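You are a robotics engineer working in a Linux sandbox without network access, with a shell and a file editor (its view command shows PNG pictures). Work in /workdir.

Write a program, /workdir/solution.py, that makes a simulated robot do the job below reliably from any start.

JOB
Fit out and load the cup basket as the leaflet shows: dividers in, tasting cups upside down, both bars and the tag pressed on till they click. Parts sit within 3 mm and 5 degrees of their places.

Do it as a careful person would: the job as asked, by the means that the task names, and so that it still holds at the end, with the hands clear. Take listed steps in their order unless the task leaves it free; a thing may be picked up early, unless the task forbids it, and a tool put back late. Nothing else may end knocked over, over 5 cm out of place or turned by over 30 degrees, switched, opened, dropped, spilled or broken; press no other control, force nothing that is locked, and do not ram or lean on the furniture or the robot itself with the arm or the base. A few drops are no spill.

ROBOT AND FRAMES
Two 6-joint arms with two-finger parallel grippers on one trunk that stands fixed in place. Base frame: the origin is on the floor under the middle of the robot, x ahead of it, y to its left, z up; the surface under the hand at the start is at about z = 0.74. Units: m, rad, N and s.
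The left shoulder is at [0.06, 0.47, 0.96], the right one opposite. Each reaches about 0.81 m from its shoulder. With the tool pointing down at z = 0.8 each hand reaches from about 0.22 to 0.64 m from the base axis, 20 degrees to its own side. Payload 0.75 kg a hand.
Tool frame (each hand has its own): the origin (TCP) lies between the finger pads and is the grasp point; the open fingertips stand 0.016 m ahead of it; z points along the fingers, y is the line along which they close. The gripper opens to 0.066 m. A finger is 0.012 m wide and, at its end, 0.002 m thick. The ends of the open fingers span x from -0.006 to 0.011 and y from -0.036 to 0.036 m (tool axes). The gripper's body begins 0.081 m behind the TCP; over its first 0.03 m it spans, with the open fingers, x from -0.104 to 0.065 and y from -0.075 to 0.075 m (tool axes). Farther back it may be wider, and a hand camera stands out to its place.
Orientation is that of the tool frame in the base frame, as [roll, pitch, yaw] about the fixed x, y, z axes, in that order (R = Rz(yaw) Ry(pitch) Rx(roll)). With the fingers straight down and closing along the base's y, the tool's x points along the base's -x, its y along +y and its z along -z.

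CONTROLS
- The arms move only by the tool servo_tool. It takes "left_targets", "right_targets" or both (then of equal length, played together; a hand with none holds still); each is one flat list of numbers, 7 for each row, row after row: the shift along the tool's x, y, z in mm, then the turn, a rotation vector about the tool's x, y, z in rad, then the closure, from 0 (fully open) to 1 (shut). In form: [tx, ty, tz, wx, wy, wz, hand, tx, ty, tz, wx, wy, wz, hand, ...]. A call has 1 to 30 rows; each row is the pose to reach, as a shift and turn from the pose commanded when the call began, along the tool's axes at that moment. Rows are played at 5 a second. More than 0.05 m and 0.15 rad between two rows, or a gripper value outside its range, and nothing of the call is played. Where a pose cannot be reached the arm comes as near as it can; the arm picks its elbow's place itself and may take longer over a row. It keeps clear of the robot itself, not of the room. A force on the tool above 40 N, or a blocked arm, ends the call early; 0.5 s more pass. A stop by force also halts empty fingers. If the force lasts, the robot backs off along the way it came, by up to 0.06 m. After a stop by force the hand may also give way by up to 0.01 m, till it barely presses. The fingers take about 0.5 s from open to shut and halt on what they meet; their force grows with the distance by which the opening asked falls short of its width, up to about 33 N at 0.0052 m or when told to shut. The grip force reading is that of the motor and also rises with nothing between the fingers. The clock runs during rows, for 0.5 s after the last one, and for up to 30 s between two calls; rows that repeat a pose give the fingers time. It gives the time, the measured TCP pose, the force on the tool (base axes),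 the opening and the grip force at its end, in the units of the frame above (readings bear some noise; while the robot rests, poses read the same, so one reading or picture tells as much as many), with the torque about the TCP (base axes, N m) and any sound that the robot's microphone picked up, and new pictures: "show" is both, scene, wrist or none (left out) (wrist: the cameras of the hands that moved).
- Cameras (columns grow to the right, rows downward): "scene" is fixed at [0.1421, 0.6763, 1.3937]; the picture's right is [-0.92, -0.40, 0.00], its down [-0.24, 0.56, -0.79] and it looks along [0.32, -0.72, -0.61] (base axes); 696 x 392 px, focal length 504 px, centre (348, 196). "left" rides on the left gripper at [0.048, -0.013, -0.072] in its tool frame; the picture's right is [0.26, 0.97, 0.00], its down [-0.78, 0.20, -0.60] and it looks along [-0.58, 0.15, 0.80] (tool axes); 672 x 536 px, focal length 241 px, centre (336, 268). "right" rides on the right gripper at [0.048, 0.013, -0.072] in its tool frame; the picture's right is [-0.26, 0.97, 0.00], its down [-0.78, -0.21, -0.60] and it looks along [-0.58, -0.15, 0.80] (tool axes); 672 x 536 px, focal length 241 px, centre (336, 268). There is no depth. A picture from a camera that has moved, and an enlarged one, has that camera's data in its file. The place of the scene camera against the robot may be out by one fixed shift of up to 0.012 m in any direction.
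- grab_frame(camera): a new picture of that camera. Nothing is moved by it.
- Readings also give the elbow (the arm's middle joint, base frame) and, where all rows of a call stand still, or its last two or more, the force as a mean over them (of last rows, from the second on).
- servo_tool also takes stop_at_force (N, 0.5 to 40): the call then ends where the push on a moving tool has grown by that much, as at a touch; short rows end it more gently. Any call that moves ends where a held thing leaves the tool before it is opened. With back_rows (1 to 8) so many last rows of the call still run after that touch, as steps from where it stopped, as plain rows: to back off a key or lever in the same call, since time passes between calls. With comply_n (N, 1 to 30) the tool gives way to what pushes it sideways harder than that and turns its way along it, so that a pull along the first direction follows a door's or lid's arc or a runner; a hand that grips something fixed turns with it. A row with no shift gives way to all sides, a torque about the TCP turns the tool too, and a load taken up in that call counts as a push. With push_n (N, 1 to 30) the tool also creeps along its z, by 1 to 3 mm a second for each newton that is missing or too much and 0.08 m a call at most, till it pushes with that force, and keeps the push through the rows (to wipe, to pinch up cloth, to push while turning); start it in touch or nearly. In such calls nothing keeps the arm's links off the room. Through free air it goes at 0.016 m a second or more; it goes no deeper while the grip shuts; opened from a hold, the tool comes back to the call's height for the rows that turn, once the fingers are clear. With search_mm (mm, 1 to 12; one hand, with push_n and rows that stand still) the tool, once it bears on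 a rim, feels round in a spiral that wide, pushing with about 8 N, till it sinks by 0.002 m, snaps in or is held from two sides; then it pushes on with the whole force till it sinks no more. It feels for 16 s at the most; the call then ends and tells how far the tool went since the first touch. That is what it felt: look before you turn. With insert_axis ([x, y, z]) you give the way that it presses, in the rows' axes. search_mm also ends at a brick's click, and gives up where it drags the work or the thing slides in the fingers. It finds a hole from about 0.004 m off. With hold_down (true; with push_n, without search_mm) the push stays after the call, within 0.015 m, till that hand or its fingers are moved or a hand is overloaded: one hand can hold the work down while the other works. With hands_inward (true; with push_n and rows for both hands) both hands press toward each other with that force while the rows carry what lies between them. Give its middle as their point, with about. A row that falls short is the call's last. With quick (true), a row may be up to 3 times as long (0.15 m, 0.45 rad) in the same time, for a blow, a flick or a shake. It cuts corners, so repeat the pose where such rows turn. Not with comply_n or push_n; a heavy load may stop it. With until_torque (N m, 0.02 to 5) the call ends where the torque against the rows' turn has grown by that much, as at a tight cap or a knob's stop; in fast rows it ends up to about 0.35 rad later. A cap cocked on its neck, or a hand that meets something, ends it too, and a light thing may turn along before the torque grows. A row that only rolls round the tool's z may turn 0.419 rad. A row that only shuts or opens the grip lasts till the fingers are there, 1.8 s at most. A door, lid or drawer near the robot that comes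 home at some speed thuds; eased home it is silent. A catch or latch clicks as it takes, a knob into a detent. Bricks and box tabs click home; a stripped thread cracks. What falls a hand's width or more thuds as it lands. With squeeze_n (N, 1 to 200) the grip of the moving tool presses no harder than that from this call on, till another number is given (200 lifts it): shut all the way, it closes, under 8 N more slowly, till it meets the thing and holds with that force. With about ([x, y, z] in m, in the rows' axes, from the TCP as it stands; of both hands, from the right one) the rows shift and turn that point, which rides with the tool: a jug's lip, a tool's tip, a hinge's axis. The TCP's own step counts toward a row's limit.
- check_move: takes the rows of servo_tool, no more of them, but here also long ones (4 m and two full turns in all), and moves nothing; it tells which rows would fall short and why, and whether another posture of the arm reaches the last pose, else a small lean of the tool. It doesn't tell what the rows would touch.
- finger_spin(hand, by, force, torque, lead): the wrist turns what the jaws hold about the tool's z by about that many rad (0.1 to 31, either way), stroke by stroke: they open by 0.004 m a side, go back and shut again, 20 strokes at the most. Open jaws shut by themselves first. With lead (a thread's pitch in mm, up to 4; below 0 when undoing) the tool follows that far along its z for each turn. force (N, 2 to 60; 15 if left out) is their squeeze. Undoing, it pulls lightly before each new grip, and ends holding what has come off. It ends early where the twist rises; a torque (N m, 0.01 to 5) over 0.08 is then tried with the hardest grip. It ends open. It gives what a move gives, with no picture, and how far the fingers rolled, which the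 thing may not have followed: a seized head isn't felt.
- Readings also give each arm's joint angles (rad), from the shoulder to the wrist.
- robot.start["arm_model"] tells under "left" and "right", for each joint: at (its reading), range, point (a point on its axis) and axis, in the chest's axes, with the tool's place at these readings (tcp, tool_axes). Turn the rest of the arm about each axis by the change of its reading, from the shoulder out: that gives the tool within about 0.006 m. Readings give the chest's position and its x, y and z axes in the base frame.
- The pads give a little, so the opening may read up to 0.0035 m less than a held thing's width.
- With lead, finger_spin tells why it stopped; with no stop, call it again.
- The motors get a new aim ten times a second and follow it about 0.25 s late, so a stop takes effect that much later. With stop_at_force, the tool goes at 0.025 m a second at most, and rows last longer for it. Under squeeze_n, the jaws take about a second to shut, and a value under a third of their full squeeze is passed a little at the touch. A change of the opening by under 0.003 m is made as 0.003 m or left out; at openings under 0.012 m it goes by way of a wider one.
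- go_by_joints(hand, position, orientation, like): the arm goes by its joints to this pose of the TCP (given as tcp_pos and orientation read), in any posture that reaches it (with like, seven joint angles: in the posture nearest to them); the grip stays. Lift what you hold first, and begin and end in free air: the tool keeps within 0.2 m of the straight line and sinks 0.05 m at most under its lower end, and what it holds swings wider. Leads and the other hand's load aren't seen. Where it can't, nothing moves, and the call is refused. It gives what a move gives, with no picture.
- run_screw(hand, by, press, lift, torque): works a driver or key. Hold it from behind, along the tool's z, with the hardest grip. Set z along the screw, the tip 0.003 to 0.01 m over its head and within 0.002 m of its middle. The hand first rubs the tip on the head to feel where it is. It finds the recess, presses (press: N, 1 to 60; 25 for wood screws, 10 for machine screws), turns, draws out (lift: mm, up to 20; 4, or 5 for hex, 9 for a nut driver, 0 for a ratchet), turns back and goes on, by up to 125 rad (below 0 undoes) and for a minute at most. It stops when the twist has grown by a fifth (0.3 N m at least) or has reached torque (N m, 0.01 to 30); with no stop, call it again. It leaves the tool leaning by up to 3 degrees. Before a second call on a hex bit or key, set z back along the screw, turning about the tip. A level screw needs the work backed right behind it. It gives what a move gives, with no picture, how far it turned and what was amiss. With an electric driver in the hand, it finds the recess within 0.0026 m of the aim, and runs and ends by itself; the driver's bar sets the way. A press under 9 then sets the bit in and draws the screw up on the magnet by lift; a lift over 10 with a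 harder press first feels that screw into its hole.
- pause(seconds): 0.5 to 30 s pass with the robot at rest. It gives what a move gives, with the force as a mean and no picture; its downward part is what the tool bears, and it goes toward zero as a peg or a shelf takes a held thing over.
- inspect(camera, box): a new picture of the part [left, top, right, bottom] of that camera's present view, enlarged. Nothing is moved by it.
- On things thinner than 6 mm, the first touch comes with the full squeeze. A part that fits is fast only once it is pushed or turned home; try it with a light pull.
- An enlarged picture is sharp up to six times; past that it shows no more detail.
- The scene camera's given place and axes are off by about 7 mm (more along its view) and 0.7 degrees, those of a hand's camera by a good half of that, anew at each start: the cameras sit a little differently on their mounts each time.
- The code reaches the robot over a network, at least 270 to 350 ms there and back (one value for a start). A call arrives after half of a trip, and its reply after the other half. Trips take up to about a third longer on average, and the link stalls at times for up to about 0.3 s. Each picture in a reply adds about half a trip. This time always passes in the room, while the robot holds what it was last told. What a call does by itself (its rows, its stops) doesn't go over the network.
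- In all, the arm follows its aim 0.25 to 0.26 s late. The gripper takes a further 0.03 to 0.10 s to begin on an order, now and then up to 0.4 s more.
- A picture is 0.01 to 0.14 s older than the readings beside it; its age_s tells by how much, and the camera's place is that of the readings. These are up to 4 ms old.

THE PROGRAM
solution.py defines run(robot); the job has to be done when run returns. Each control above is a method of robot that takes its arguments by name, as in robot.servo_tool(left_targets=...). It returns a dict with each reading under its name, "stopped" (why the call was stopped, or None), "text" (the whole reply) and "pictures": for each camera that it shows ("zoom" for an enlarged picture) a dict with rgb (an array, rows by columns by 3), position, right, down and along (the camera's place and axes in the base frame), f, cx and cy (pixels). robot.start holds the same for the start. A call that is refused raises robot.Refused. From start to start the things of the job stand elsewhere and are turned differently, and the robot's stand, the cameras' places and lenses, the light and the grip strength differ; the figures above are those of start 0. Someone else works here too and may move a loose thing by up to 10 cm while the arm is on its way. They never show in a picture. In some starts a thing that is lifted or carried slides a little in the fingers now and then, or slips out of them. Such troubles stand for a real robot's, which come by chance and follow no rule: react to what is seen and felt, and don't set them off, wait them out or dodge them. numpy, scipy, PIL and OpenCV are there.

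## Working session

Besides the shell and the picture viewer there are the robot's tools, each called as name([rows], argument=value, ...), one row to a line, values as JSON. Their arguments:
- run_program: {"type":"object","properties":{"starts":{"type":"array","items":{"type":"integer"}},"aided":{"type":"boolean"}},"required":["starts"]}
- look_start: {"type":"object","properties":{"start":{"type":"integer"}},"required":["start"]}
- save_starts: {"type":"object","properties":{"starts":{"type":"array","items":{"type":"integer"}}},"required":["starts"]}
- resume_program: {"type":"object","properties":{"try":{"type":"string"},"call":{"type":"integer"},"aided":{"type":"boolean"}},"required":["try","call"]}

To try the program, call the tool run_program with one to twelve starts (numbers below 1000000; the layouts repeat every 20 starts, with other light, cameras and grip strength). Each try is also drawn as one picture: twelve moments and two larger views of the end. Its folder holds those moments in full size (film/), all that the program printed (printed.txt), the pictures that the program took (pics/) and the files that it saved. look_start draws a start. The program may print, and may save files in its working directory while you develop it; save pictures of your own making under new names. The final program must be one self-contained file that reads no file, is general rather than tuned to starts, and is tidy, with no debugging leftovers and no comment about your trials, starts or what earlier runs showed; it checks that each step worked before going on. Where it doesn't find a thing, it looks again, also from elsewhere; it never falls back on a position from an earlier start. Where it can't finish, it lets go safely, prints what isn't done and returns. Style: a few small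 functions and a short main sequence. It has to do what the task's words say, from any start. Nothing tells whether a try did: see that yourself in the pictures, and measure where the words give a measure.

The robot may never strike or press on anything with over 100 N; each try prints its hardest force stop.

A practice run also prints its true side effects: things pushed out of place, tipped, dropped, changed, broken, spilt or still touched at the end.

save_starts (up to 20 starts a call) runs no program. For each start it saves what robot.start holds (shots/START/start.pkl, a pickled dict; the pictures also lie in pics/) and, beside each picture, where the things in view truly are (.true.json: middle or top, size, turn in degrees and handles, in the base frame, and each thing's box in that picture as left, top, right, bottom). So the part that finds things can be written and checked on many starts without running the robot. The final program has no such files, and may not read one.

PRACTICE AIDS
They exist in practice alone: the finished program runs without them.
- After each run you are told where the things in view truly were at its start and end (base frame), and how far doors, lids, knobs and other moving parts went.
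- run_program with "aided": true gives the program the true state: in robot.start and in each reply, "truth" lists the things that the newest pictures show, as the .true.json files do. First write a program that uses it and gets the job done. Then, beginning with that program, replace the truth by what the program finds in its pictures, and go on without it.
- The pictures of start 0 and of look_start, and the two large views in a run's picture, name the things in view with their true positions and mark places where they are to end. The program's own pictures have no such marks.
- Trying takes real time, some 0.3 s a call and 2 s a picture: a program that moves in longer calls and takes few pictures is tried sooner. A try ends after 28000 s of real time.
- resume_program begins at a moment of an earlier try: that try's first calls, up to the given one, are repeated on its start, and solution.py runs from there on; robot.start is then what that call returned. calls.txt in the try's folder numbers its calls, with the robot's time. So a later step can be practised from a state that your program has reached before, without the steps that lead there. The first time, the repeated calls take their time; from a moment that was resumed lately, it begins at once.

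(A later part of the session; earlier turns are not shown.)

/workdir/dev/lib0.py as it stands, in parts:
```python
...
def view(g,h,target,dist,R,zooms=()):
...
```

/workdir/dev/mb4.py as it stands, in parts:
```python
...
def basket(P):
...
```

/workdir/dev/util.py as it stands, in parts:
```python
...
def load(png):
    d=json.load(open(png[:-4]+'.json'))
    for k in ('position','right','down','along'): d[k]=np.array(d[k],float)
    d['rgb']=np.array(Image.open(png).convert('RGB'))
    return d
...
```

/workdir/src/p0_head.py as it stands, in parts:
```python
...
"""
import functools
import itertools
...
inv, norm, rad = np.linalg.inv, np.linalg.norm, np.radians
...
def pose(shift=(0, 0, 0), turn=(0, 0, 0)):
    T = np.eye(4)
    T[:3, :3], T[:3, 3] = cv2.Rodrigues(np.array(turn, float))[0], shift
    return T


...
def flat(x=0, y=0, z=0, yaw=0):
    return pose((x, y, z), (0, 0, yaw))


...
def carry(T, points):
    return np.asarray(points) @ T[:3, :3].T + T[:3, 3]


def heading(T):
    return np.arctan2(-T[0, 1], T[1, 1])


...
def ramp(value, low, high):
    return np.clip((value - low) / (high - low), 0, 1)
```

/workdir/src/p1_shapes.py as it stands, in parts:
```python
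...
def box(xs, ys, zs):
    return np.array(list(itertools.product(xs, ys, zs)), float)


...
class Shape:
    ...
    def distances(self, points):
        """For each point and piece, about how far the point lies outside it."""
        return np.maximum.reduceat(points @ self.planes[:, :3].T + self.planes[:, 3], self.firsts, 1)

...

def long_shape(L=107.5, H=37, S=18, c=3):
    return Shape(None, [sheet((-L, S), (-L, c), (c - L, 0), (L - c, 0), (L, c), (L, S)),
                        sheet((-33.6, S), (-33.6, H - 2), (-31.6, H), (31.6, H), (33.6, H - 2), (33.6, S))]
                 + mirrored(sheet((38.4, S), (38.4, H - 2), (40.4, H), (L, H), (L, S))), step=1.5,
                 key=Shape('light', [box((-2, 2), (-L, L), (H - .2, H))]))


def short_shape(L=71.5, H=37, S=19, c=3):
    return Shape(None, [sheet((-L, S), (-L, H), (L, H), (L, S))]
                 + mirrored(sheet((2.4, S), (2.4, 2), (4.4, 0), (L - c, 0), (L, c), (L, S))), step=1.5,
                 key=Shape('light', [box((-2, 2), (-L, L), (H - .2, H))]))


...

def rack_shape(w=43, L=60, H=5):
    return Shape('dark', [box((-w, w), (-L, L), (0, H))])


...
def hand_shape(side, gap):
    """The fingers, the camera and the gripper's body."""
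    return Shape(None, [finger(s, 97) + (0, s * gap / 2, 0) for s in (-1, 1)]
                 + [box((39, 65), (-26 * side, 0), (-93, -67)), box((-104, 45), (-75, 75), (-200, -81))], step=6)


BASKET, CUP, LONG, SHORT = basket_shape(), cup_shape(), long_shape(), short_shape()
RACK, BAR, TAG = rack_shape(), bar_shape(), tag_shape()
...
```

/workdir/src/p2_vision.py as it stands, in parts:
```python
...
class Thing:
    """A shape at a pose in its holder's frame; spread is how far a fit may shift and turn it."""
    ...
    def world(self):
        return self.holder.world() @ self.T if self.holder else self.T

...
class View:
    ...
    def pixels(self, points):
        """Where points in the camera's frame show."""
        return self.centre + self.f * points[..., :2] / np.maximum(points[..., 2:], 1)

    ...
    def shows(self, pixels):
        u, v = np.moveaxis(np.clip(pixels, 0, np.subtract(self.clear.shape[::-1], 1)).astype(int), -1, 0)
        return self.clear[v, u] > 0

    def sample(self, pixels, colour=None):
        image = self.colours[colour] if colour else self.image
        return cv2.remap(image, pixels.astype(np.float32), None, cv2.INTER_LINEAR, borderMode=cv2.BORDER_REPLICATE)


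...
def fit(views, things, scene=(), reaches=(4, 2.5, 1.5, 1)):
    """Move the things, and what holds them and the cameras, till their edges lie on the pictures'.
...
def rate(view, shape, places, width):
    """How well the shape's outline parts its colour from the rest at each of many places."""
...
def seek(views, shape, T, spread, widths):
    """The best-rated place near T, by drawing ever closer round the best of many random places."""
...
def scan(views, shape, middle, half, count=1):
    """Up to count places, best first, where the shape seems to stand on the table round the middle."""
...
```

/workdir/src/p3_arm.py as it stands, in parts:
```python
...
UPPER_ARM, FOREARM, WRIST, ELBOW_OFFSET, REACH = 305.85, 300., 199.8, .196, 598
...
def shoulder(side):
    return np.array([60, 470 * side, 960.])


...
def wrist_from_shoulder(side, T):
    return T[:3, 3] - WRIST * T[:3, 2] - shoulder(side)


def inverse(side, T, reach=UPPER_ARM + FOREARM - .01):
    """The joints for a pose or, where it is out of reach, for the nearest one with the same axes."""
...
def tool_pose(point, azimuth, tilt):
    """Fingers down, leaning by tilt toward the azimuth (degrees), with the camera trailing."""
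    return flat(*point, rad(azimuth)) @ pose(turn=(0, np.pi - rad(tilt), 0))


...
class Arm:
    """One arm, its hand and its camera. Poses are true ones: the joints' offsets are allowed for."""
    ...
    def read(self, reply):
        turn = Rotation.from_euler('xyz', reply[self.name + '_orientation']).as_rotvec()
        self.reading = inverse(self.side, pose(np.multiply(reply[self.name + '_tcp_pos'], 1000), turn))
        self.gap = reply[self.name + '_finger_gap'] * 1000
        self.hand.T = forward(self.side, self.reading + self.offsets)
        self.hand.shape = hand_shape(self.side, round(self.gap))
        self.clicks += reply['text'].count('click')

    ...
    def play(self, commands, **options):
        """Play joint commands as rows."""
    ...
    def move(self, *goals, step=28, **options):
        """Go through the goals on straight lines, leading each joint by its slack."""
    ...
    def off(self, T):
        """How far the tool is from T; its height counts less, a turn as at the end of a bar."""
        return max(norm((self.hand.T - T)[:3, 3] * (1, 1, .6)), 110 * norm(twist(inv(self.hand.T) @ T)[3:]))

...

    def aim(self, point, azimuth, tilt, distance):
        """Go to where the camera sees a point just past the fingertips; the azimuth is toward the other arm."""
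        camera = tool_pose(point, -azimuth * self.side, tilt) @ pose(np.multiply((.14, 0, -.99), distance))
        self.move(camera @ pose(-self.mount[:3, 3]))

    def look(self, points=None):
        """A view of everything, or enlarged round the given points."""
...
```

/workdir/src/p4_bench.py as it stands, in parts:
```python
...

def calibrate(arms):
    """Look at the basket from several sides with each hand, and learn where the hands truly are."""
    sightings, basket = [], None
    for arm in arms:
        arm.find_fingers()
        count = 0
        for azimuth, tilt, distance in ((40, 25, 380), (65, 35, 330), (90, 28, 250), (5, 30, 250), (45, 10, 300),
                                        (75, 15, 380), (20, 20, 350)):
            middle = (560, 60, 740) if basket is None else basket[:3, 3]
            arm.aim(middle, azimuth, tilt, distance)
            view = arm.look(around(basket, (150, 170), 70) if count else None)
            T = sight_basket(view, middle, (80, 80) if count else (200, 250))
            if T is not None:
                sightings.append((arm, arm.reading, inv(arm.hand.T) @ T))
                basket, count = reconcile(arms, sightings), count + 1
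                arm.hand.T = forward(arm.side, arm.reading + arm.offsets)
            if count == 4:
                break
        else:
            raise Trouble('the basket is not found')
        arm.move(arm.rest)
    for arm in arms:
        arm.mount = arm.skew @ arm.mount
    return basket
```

```bash
cd /workdir/src && python3 - <<'EOF'
s=open('p1_shapes.py').read()
s=s.replace("L=107.5, H=37, S=18","L=107.5, H=41.5, S=20.3").replace("L=71.5, H=37, S=19","L=71.4, H=41.5, S=21").replace("w=43, L=60, H=5","w=46.5, L=60.3, H=3")
open('p1_shapes.py','w').write(s)
s=open('p3_arm.py').read()
s=s.replace('''    def aim(self''','''    def grip(self, opening, **options):
        self.opening = opening
        self.play([self.command] * 5, **options)

    def travel(self, T, height, back=np.inf):
        """Go to T by way of the given height, first drawing back to x = back."""
        here, there = (flat(z=max(0, height - P[2, 3])) @ P for P in (self.hand.T, T))
        self.move(here, flat(x=min(0, back - here[0, 3])) @ here, there, T)

    def aim(self''')
open('p3_arm.py','w').write(s)
s=open('p4_bench.py').read()
s=s[:s.index("def calibrate(arms)")]+open('p4_bench.py').read()[s.index("def calibrate(arms)"):]
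open('p4_bench.py','w').write(s)
EOF
cat > p5_job.py <<'EOF'


# ---------------------------------------------------------------- the parts

def grips(width, points, azimuths=(90,), tilts=(10, 16, 22, 27, 32, 37, 42)):
    """Ways to pinch a part with the fingertips: what each costs, the width held and the tool's pose on the part."""
    return [((tilt / 22) ** 2 + norm(point[:2]) / 30, width, tool_pose(point, azimuth, tilt) @ pose((-3.8, 0, -14)))
            for point in points for azimuth in azimuths for tilt in tilts]


def turns(count):
    return [flat(yaw=2 * np.pi * k / count) for k in range(count)]


# depth: how far a part sinks from where it first meets anything; clicks: whether it has to be pressed home
Kind = collections.namedtuple('Kind', 'name shape grips turns squeeze depth clicks')
LONG_DIVIDER = Kind('long divider', LONG, grips(4, [(0, -y, 27) for y in (0, 12, 52, 66)]), turns(2), 200, 38, False)
SHORT_DIVIDER = Kind('short divider', SHORT, grips(4, [(0, -y, 27) for y in (20, 30, 42)]), turns(2), 200, 42, False)
TASTING_CUP = Kind('cup', CUP, grips(50, [(0, 0, 47)]), turns(24), 18, 42, False)
HOLDING_BAR = Kind('bar', BAR, grips(18, [(0, -y, 7) for y in (0, 20, 36, 55, 75)]), turns(2), 200, 11, True)
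NAME_TAG = Kind('tag', TAG, grips(15, [(0, 0, 21.5)]) + grips(32, [(0, 0, 22.5)], [0]), turns(2), 200, 16, True)
BASKET_WALL = Kind('basket', BASKET, grips(4, [(-74, y, 28) for y in (-85, -60, 60, 85)], (-90, 90)), turns(1), 200, 0, False)

STEPS = ([(LONG_DIVIDER, flat(z=4))] + [(SHORT_DIVIDER, flat(0, y, 4, np.pi / 2)) for y in (36, -36)]
         + [(TASTING_CUP, flat(x, y, 4)) for y in (-72, 0, 72) for x in (-36, 36)]
         + [(HOLDING_BAR, flat(x, 0, 67)) for x in (-36, 36)] + [(NAME_TAG, flat(-96, 0, 17.2))])
PLAY = 16


def refind(views, thing, scene, spread=5):
    """Fit a thing that stands about where it was; gives whether it is there."""
    T = seek(views, thing.shape, thing.T, (spread, spread, 0, 0, 0, .04 * (thing.shape is not CUP)), (3, 2, 1.5))
    thing.T, thing.spread = T, (2, 2, .5, 0, 0, .02 * (thing.shape is not CUP))
    support = fit(views, [thing], scene, (3, 2, 1.5))[0]
    thing.T, thing.spread = flat(*thing.T[:2, 3], T[2, 3], heading(thing.T)), (0,) * 6
    return support > .35


def align(views, basket, part, scene):
    """Fit the basket and a part in or over it, in the frame of the first view; gives whether both are there."""
    basket.spread, part.spread, views[1].camera.spread = (3, 3, 1.5, .005, .005, .02), (0,) * 6, (2, 2, 2, .006, .006, .006)
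    fit(views, [basket], scene, (5, 4, 3, 2))
    round_ = part.shape is CUP
    spread = (3, 4, 3, .1, .03, 0) if round_ else (1, 4, 3, .08, .02, .02)
    part.T = inv(part.holder.world()) @ seek(views, part.shape, part.world(), spread, (3, 2, 1.5))
    part.spread = np.divide(spread, 2)
    support = fit(views, [basket, part], scene, (3, 2, 1.5, 1, .8))
    part.spread = (0,) * 6
    return min(support) > .3


class Bench:
    """The arms and what is known of the things on the table."""

    def __init__(self, robot):
        self.arms, self.loose, self.fitted = [Arm(robot, 'left'), Arm(robot, 'right')], [], []
        self.basket = self.table = self.edge = None

    def scene(self):
        return [self.basket, *self.loose, *self.fitted]

    def other(self, arm):
        return self.arms[arm is self.arms[0]]

    def park(self, arm):
        if arm.off(arm.rest) > 20:
            arm.travel(arm.rest, self.table + 160)

    def survey(self):
        """Find the basket, the table's front edge and all loose things."""
        views, (x, y, z) = [], self.basket.T[:3, 3]
        for arm in self.arms:
            self.park(self.other(arm))
            for dx, dy, *way in ((-60, 290, 90, 0, 380), (-170, 140, 0, 0, 380), (-175, 0, 90, 12, 260)):
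                arm.aim((x + dx, y + dy * arm.side, z), *way)
                views.append(arm.look())
        middle, half, self.loose = (480, y, z), (300, 480), []
        refind(views, self.basket, ())
        for shape, count in ((CUP, 6), (BAR, 2), (TAG, 1), (RACK, 1)):
            found = scan(views, shape, *((middle, half) if shape is not RACK else ((x - 175, y, z), (130, 170))), count + 2)
            found.sort(key=lambda T: -sum(rate(view, shape, T[None], 2.5)[0] for view in views))
            self.loose += [Thing(shape, T) for T in found[:count]]
        rack = self.loose[-1].T
        for shape, dx in ((SHORT, -34), (SHORT, 34), (LONG, 0)):
            self.loose.append(Thing(shape, rack @ flat(dx, 0, 2)))
        for thing in self.loose:
            refind(views, thing, self.scene())
        line = rack[:3, 3] - np.outer(np.arange(55, 200, 4), (1, 0, 0))
        at = [view.pixels(carry(inv(view.camera.T), line)) for view in views]
        drops = sum(np.diff(view.sample(p[None], 'light')[0]) * view.shows(p)[1:] * view.shows(p)[:-1] for view, p in zip(views, at))
        self.edge = line[drops.argmin(), 0]

    def room(self, points, but=()):
        """How far the points keep from all things but the given ones."""
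        near = points[points[:, 2] < self.table + 110]
        return min([20] + [thing.shape.distances(carry(inv(thing.world()), near)).min(initial=20)
                           for thing in self.scene() if thing not in but and norm(near - thing.world()[:3, 3], axis=1).min(initial=999) < 160])

    def strain(self, arm, T, width):
        """How awkward a pose is for the open hand; infinite where it is out of reach or has no room."""
        span = max(norm(wrist_from_shoulder(arm.side, flat(z=z) @ T)) for z in (0, 50))
        q = inverse(arm.side, T)
        if span > REACH or q[2] > 2.6 or q[4] < .3 or abs(q[3]) > 1.5 or abs(q[5]) > 2.2:
            return np.inf
        points = carry(T, hand_shape(arm.side, width + PLAY).points)
        room = min(self.room(points), 3 * (points[:, 2].min() - self.table))
        return np.inf if room < 2.5 else 1.5 * ramp(span, 560, REACH) + 4 * ramp(room, 7, 2.5) + abs(q[5]) / 4

    def plan(self, kind, part, targets):
        """The easiest arm, grip and turns to take a part to one of the targets, or None."""
        starts = [(part.world() @ turn, 0) for turn in kind.turns]
        if kind is HOLDING_BAR:
            starts += [(T @ flat(z=7) @ pose(turn=(0, rad(roll), 0)) @ flat(z=-5), abs(roll) / 3)
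                       for T, _ in starts for roll in (-20, -14, -8, 8, 14, 20)]
        ends = [(T @ turn, cost) for T, cost in targets for turn in kind.turns]
        best = (np.inf, None)
        for (cost, width, grip), arm in itertools.product(sorted(kind.grips, key=lambda grip: grip[0]), self.arms):
            chosen = []
            for options in (starts, ends):
                if cost < best[0]:
                    extra, k = min((self.strain(arm, T @ grip, width) + extra, k) for k, (T, extra) in enumerate(options))
                    cost, chosen = cost + extra, chosen + [options[k][0]]
            if cost < best[0]:
                best = (cost, (arm, width, grip, *chosen))
        return best[1]

    def free_shift(self, things, shifts):
        """The first of the shifts by which the things can slide without meeting others."""
        points = np.vstack([carry(thing.world(), thing.shape.points[::3]) for thing in things])
        return next((shift for shift in shifts if all(self.room(points + k * shift, things) > 7 for k in (1, .7, .4))), np.zeros(3))
EOF
sed -i 's/^import functools/import collections\nimport functools/' p0_head.py
cd ../dev; cat > plan1.py <<'EOF'
from core import *
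res=pickle.load(open('/workdir/tmp/lay.pkl','rb'))
class FA:
    def __init__(s,side): s.side=side; s.name='LR'[side<0]
def bench(L):
    r=res[L]; b=Bench.__new__(Bench); b.arms=[FA(1),FA(-1)]; b.basket=Thing(BASKET,r['B']); b.table=r['B'][2,3]; b.fitted=[]; b.edge=r['B'][0,3]-272
    fl=lambda T:flat(*T[:2,3],b.table,(heading(T)+np.pi/2)%np.pi-np.pi/2)
    b.loose=[Thing(s,fl(T)) for n,s in(('cup',CUP),('bar',BAR),('tag',TAG),('rack',RACK)) for _,_,T in r[n]]
    R=b.loose[-1].T; b.loose+=[Thing(s,R@flat(dx,0,2)) for s,dx in((SHORT,-34),(SHORT,34),(LONG,0))]
    return b
def desc(p):
    if p is None: return '**NONE**'
    arm,w,g,a,c=p; pt=(g@pose((3.8,0,14)))[:3,3]
    return f"{arm.name}{np.degrees(np.arccos(-g[2,2])):.0f}"+(f"/{abs(pt[1]):.0f}" if abs(pt[1])>1 else '')+('x' if w==32 else '')+(f"r{np.degrees(np.arccos(a[2,2])):.0f}" if a[2,2]<.999 else '')
for L in range(int(sys.argv[1]),20,2):
    b=bench(L); t0=time.time(); line=f'L{L} {b.basket.T[:2,3].round()} '
    rack=b.loose[-4:]; x,y=b.basket.T[:2,3]
    if x>535:
        need=x-520+105+55-(x-rack[0].T[0,3])
        S=box(np.arange(-45,1,5),np.arange(-30,31,10),[0]); S=S[(norm(S,axis=1)<46)&(rack[0].T[0,3]+S[:,0]>b.edge+32)]
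        s=b.free_shift(rack,sorted(S,key=lambda s:max(0,need+s[0])+.3*norm(s))); line+=f'rack{s[:2].astype(int)} '
        if s.any():
            line+=desc(b.plan(LONG_DIVIDER,rack[-1],[(flat(*s)@rack[-1].T,0)]))+' '
            for t in rack: t.T=flat(*s)@t.T
        S=box(np.arange(-100,1,5),np.arange(-40,41,10),[0])
        s=b.free_shift([b.basket],sorted(S,key=lambda s:max(0,x+s[0]-520)+.6*max(0,abs(y+s[1]-40)-30)+.2*norm(s)))
        line+=f'bask{s[:2].astype(int)} '+desc(b.plan(BASKET_WALL,b.basket,[(flat(*s)@b.basket.T,0)]))+' | '; b.basket.T=flat(*s)@b.basket.T
    for kind,place in STEPS:
        part=max((t for t in b.loose if t.shape is kind.shape),key=lambda t:norm(t.T[:3,3]-shoulder(1)) if kind is not HOLDING_BAR else -t.T[1,3])
        line+=desc(b.plan(kind,part,[(b.basket.T@place,0)]))+' '
        b.loose.remove(part); part.T,part.holder=place,b.basket; b.fitted.append(part)
    print(line,round(time.time()-t0))
EOF
export OMP_NUM_THREADS=1 OPENBLAS_NUM_THREADS=1; python3 plan1.py 0 > /workdir/tmp/o0 & python3 plan1.py 1 > /workdir/tmp/o1; wait; cat /workdir/tmp/o0 /workdir/tmp/o1
```

```text
L0 [569.  23.] rack[-10   0] **NONE** bask[-45  10] L10/60 | L22 L16/20 R22/20 R16 R27 R27 L22 L16 L22 R27/20 L27/36 L10x  1
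L2 [565.  70.] rack[-15   0] **NONE** bask[-40   0] L10/60 | L16 L10/20 L22/20 R22 L42 L22 L22 L16 L16 R32/36 L16/55 L10x  1
L4 [518.  18.] L22 L16/20 R22/20 R22 R27 R22 L27 L16 L22 R22/20 L32/20r8 L10x  1
L6 [569.  25.] rack[-20 -30] **NONE** bask[-35   0] L10/60 | L22/12 L22/20 R22/20 R16 R27 R27 L27 L16 L22 R16/55 **NONE** L10x  1
L8 [563.  20.] rack[-25   0] **NONE** bask[-40 -10] L10/60 | L22/12 L22/20 R22/20 R16 R27 R22 L27 L16 L22 R22/20 L27/55r8 L16x  1
L10 [616.  27.] rack[-40   0] **NONE** bask[-55   0] L16/60 | L22/52 L22/20 R27/42 R27 **NONE** R27 L32 L16 L22 R22/75 **NONE** L16x  1
L12 [512.  18.] L22 L16/20 R22/20 R10 R27 R22 L22 L16 L22 R22/20 L27/36 L10x  1
L14 [522.  22.] L22 L16/20 R22/20 R16 R22 R27 L27 L16 L22 R22/20 L22/75r8 L10x  1
L16 [511. 120.] L10 L10/20 L10/20 R27 L27 L10 L10 L16 L10 R37/55 L10 **NONE**  0
L18 [565.  69.] rack[-25   0] **NONE** bask[-45   0] L10/60 | L16 L10/20 L22/20 R27 R27 L16 L16 L16 L10 R27/36 L10/75 L10x  1
L1 [567. 115.] rack[-20   0] **NONE** bask[-40 -30] L16/60 | L16 L10/20 L22/20 **NONE** L37 L27 L16 L16 L10 **NONE** L22/20 L10x  1
L3 [515. 170.] L10 L10/20 L10/20 L27 L16 L10 L10 L16 L10 L37/36 L10 L10x  0
L5 [510.  22.] L22 L16/20 R22/20 R10 R27 R27 L22 L16 L22 R22/20 L27/36 L10x  1
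L7 [514. -31.] R22 L22/20 R16/20 R16 R16 R16 L32 L16 L27 R16/20 L32/75 R22x  1
L9 [514.  68.] L16 L10/20 L22/20 R22 R27 R27 L16 L16 L10 R22/55 L22/20 L10x  1
L11 [568.  16.] rack[-20   0] **NONE** bask[-50   0] L16/60 | L22/12 L16/20 R22/20 R10 R27 R22 L27 L16 L22 R22/20 L27/55r8 L10x  1
L13 [574.  73.] rack[-5  0] L10 bask[-50 -10] L10/60 | L16 L10/20 L22/20 R22 R27 R27 L16 L16 L22 R27/36 L22/36 L10x  1
L15 [615.  64.] rack[-35   0] L10 bask[-80   0] L16/60 | L16 L10/20 L22/20 **NONE** **NONE** R32 L27 L16 L22 R32/36 L27/36 L10x  1
L17 [559.  16.] rack[0 0] bask[-40   0] L10/60 | L22/12 L16/20 R22/20 R22 R27 R22 L27 L16 L22 R22/20 L32/36 L10x  1
L19 [519.  23.] L22 L16/20 R22/20 R16 R27 R27 L22 L16 L22 R22/20 L27/36r8 L10x  1
```

```bash
cd /workdir/src && python3 - <<'EOF'
s=open('p5_job.py').read()
s=s.replace("[(0, 0, 47)]","[(0, 0, 49)]").replace("(0, 20, 36, 55, 75)","(0, 20, 36, 55, 72, 86)").replace("for z in (0, 50))","for z in (0, 40))")
open('p5_job.py','w').write(s)
EOF
cd ../dev; python3 - <<'EOF'
s=open('plan1.py').read()
s=s.replace("[(flat(*s)@rack[-1].T,0)]","[(rack[-1].T,0)]").replace("[(flat(*s)@b.basket.T,0)]","[(b.basket.T,0)]")
s=s.replace("""        line+=desc(b.plan(kind,part,[(b.basket.T@place,0)]))+' '
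""","""        p=b.plan(kind,part,[(b.basket.T@place,0)]); line+=desc(p)+' '
        if p is None:
            for arm in b.arms:
                f=lambda T:[desc((arm,w,g,T,T)) for c,w,g in kind.grips if min(b.strain(arm,T@t@g,w) for t in kind.turns)<99]
                print('   ',L,kind.name,part.T[:2,3].round(),'pick',*f(part.T)[-6:],'place',*f(b.basket.T@place)[-6:])
""").replace("x+s[0]-520","x+s[0]-515").replace("need=x-520","need=x-515").replace("abs(y+s[1]-40)-30","abs(y+s[1]-50)-10")
open('plan1.py','w').write(s)
EOF
export OMP_NUM_THREADS=1 OPENBLAS_NUM_THREADS=1; python3 plan1.py 0 > /workdir/tmp/o0 & python3 plan1.py 1 > /workdir/tmp/o1; wait; cat /workdir/tmp/o0 /workdir/tmp/o1
```

```text
L0 [569.  23.] rack[-15   0] L10 bask[-50  20] L10/60 | L22 L10/20 L22/20 R16 R27 R22 L22 L16 L16 R27/20 L27/20 L10x  1
L2 [565.  70.] rack[-20   0] L10 bask[-45 -10] L10/60 | L16 L10/20 L22/20 R22 R27 L22 L22 L16 L22 R27/36 L16/55 L10x  1
L4 [518.  18.] L22 L16/20 R22/20 R22 R27 R22 L22 L16 L16 R22/20 L16/86 L10x  1
L6 [569.  25.] rack[-20 -30] L10 bask[-35  20] L10/60 | L22 L16/20 L22/30 R22 R27 L22 L22 L16 L16 R16/72 L16/86r8 L10x  1
L8 [563.  20.] rack[-30   0] R10 bask[-40  10] L10/60 | L22 L16/20 R22/20 R16 R27 R22 L22 L16 L16 R22/20 L27/36r8 L10x  1
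    10 cup [ 552. -149.] pick place L42
    10 cup [ 552. -149.] pick R16 R22 R27 R32 R37 R42 place
    10 bar [561. 329.] pick L10/55 L16/55 L10/72 L16/72 L10/86 L16/86 place L37/72 L42/72 L27/86 L32/86 L37/86 L42/86
    10 bar [561. 329.] pick place
L10 [616.  27.] rack[-40   0] L10 bask[-55  20] L22/60 | L16/52 L22/20 L27/30 R27 **NONE** R32 L27 L10 L22 R22/86 **NONE** L10x  1
L12 [512.  18.] L22 L16/20 R22/20 R10 R16 R22 L22 L16 L16 R22/20 L27/36 L10x  1
L14 [522.  22.] L22 L16/20 R22/20 R16 R22 R27 L22 L16 L16 R22/20 L16/86r8 L10x  1
    16 tag [308. 450.] pick L10 L16 place L16x L22x L27x L32x L37x L42x
    16 tag [308. 450.] pick place
L16 [511. 120.] L10 L10/20 L10/20 R22 L22 L16 L16 L16 L16 R27/86 L10 **NONE**  0
L18 [565.  69.] rack[-30   0] L10 bask[-50 -10] L10/60 | L16 L10/20 L22/20 R22 R27 L22 L22 L16 L16 R27/20 L10/72 L10x  1
    1 cup [524. -79.] pick place L27 L32 L37 L42
    1 cup [524. -79.] pick R16 R22 R27 R32 R37 R42 place
    1 bar [686. 151.] pick place L16/86 L22/86 L27/86 L32/86 L37/86 L42/86
    1 bar [686. 151.] pick place R42/72 R22/86 R27/86 R32/86 R37/86 R42/86
L1 [567. 115.] rack[-25   0] L10 bask[-40 -40] L10/60 | L16 L10/20 L22/20 R37 **NONE** L27 L22 L16 L16 **NONE** L22/20 L10x  1
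L3 [515. 170.] L10 L10/20 L10/20 L27 L16 L16 L10 L16 L16 L22/86 L10 L10x  0
L5 [510.  22.] L22 L16/20 R22/20 R10 R27 R22 L22 L16 L16 R22/20 L27/20 L10x  1
L7 [514. -31.] R22 L22/20 R16/20 R22 R16 R16 L32 L16 L22 R16/20 L27/86 R22x  1
L9 [514.  68.] L16 L10/20 L22/20 R22 L37 R27 L22 L16 L16 R16/86 L22/20 L10x  1
L11 [568.  16.] rack[-25   0] R10 bask[-55  30] L16/60 | L22 L10/20 L22/20 R16 R27 R22 L22 L16 L16 R22/36 L16/55 L10x  1
L13 [574.  73.] rack[-10   0] L10 bask[-55 -20] L10/60 | L16 L10/20 L22/20 R22 R27 R27 L22 L16 L16 R27/20 L22/36 L10x  1
L15 [615.  64.] rack[-35   0] L10 bask[-80 -10] L16/60 | L22 L16/20 L22/20 R37 R27 R32 L27 L16 L16 R27/36 L27/36 L10x  1
L17 [559.  16.] rack[-5  0] L10 bask[-45  20] L10/60 | L22 L10/20 R22/20 R22 R27 R22 L22 L16 L16 R22/20 L27/20 L10x  1
L19 [519.  23.] L22 L16/20 R22/20 R16 R27 R22 L22 L16 L16 R22/20 L27/36r8 L10x  1
```

```bash
cd /workdir/dev; cat > an7.py <<'EOF'
from core import *
for f in sorted(glob.glob('/workdir/runs/01[56]_start*/survey.pkl'))[::4]:
    B,V,LOG=pickle.load(open(f,'rb'))
    print(f[14:26],' '.join(f"{r[3][:,4].min():.2f}/{abs(r[3][:,3]).max():.1f}" for r in LOG if len(r[3])>10))
C=np.vstack([r[3] for r in LOG]); print(C.min(0),C.max(0))
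S=pickle.load(open('/workdir/shots/0/start.pkl','rb')); print([j['range'] for j in S['arm_model']['left']['joints']] if 'joints' in S['arm_model']['left'] else S['arm_model']['left'])
EOF
python3 an7.py; head -c 900 ../runs/016_start39/calls.txt
```

```text
015_start20/ 1.30/0.0 0.98/0.1 0.78/0.4 0.92/0.4 1.30/0.0 1.15/0.1 0.91/0.4 1.03/0.4 1.39/0.1 1.62/0.0 1.24/0.2 1.03/0.5 0.90/0.5 0.88/0.1 1.43/0.0 1.75/0.0 1.41/0.2 1.04/0.4 1.01/0.0
015_start24/ 1.30/0.0 0.98/0.1 0.71/0.6 0.92/0.5 1.30/0.0 1.03/0.1 0.77/0.5 0.95/0.4 1.40/0.1 1.57/0.1 1.16/0.1 1.04/0.5 0.91/0.4 0.89/0.1 1.38/0.0 1.60/0.0 1.22/0.1 1.11/0.4 1.00/0.4 0.97/0.0
015_start28/ 1.30/0.0 1.01/0.1 0.79/0.5 0.94/0.4 1.30/0.0 1.11/0.1 0.82/0.5 0.93/0.5 1.38/0.0 1.65/0.0 1.25/0.1 1.02/0.5 0.89/0.5 0.87/0.0 1.35/0.1 1.62/0.1 1.28/0.1 0.96/0.3 0.93/0.1
016_start32/ 1.30/0.0 0.99/0.1 0.67/0.6 0.90/0.6 1.30/0.0 0.99/0.1 0.75/0.5 0.94/0.4 1.36/0.1 1.53/0.1 1.11/0.2 1.00/0.4 0.87/0.4 0.85/0.1 1.37/0.0 1.58/0.0 1.19/0.1 1.11/0.4 0.99/0.4 0.96/0.0
016_start36/ 1.30/0.0 0.98/0.1 0.52/0.5 0.74/0.5 1.30/0.0 1.30/0.1 0.96/0.5 0.99/0.5 1.37/0.0 1.50/0.0 1.01/0.2 1.00/0.5 0.87/0.5 0.86/0.0 1.37/0.0 1.77/0.0 1.48/0.1 1.10/0.4 0.97/0.4 0.96/0.0
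[-0.88 -0.41  0.5  -0.66  0.52 -1.14] [1.13 1.02 2.07 0.55 1.9  1.44]
{'at': [0.9451, 0.47525, 0.00017, 1.09834, 0.00052, 1.59279, 0.93899], 'range': [[-3.05433, 3.05433], [-1.81514, 1.22173], [0.0, 0.0], [0.03491, 3.10669], [-3.05433, 3.05433], [-1.8326, 2.19911], [-3.05433, 3.05433]], 'point': [[0.06, 0.47, -0.0481], [0.06, 0.47, 0.0], [0.06, 0.47, 0.0], [0.1714, 0.3158, 0.2395], [0.2885, 0.1537, 0.2389], [0.3471, 0.0726, 0.2387], [0.3455, 0.0747, 0.1339]], 'axis': [[0.0, 0.0, -1.0], [0.8106, 0.5857, 0.0], [0.0, 0.0, 0.0], [0.8106, 0.5857, 0.0], [-0.5857, 0.8106, 0.0028], [0.8106, 0.5857, -0.0005], [0.015, -0.0199, 0.9997]], 'slides': [False, False, False, False, False, False, False], 'tcp': [0.3442, 0.0766, 0.039], 'tool_axes': [[-0.9999, 0.0053, 0.0143], [0.0055, 0.9998, 0.0198], [-0.0142, 0.0199, -0.9997]]}
1 1.8 s go_by_joints
2 3.5 s go_by_joints
3 7.2 s servo_tool
4 7.6 s grab_frame
5 11.5 s servo_tool
6 11.9 s grab_frame
7 16.6 s servo_tool
8 16.9 s inspect
9 21.1 s servo_tool
10 21.6 s inspect
11 27.5 s servo_tool
12 27.9 s inspect
13 33.9 s servo_tool
14 37.5 s servo_tool
15 37.9 s grab_frame
16 42.0 s servo_tool
17 42.4 s grab_frame
18 47.7 s servo_tool
19 48.1 s inspect
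20 52.7 s servo_tool
21 53.1 s inspect
22 59.4 s servo_tool
23 59.8 s inspect
24 66.7 s servo_tool
25 70.5 s servo_tool
26 70.9 s grab_frame
27 75.6 s servo_tool
28 75.9 s grab_frame
29 80.8 s servo_tool
30 81.1 s grab_frame
31 84.5 s servo_tool
32 86.2 s servo_tool
33 88.8 s servo_tool
34 92.4 s servo_tool
35 94.1 s servo_tool
36 95.8 s servo_tool
37 98.3 s servo_tool
38 103.4 s servo_tool
39 107.5 s servo_tool
40 108.1 s grab_frame
41 112.8 s servo_tool
42 113.2 s grab_frame
43 118.0 s servo_tool
44 118.3 s grab_fr
```

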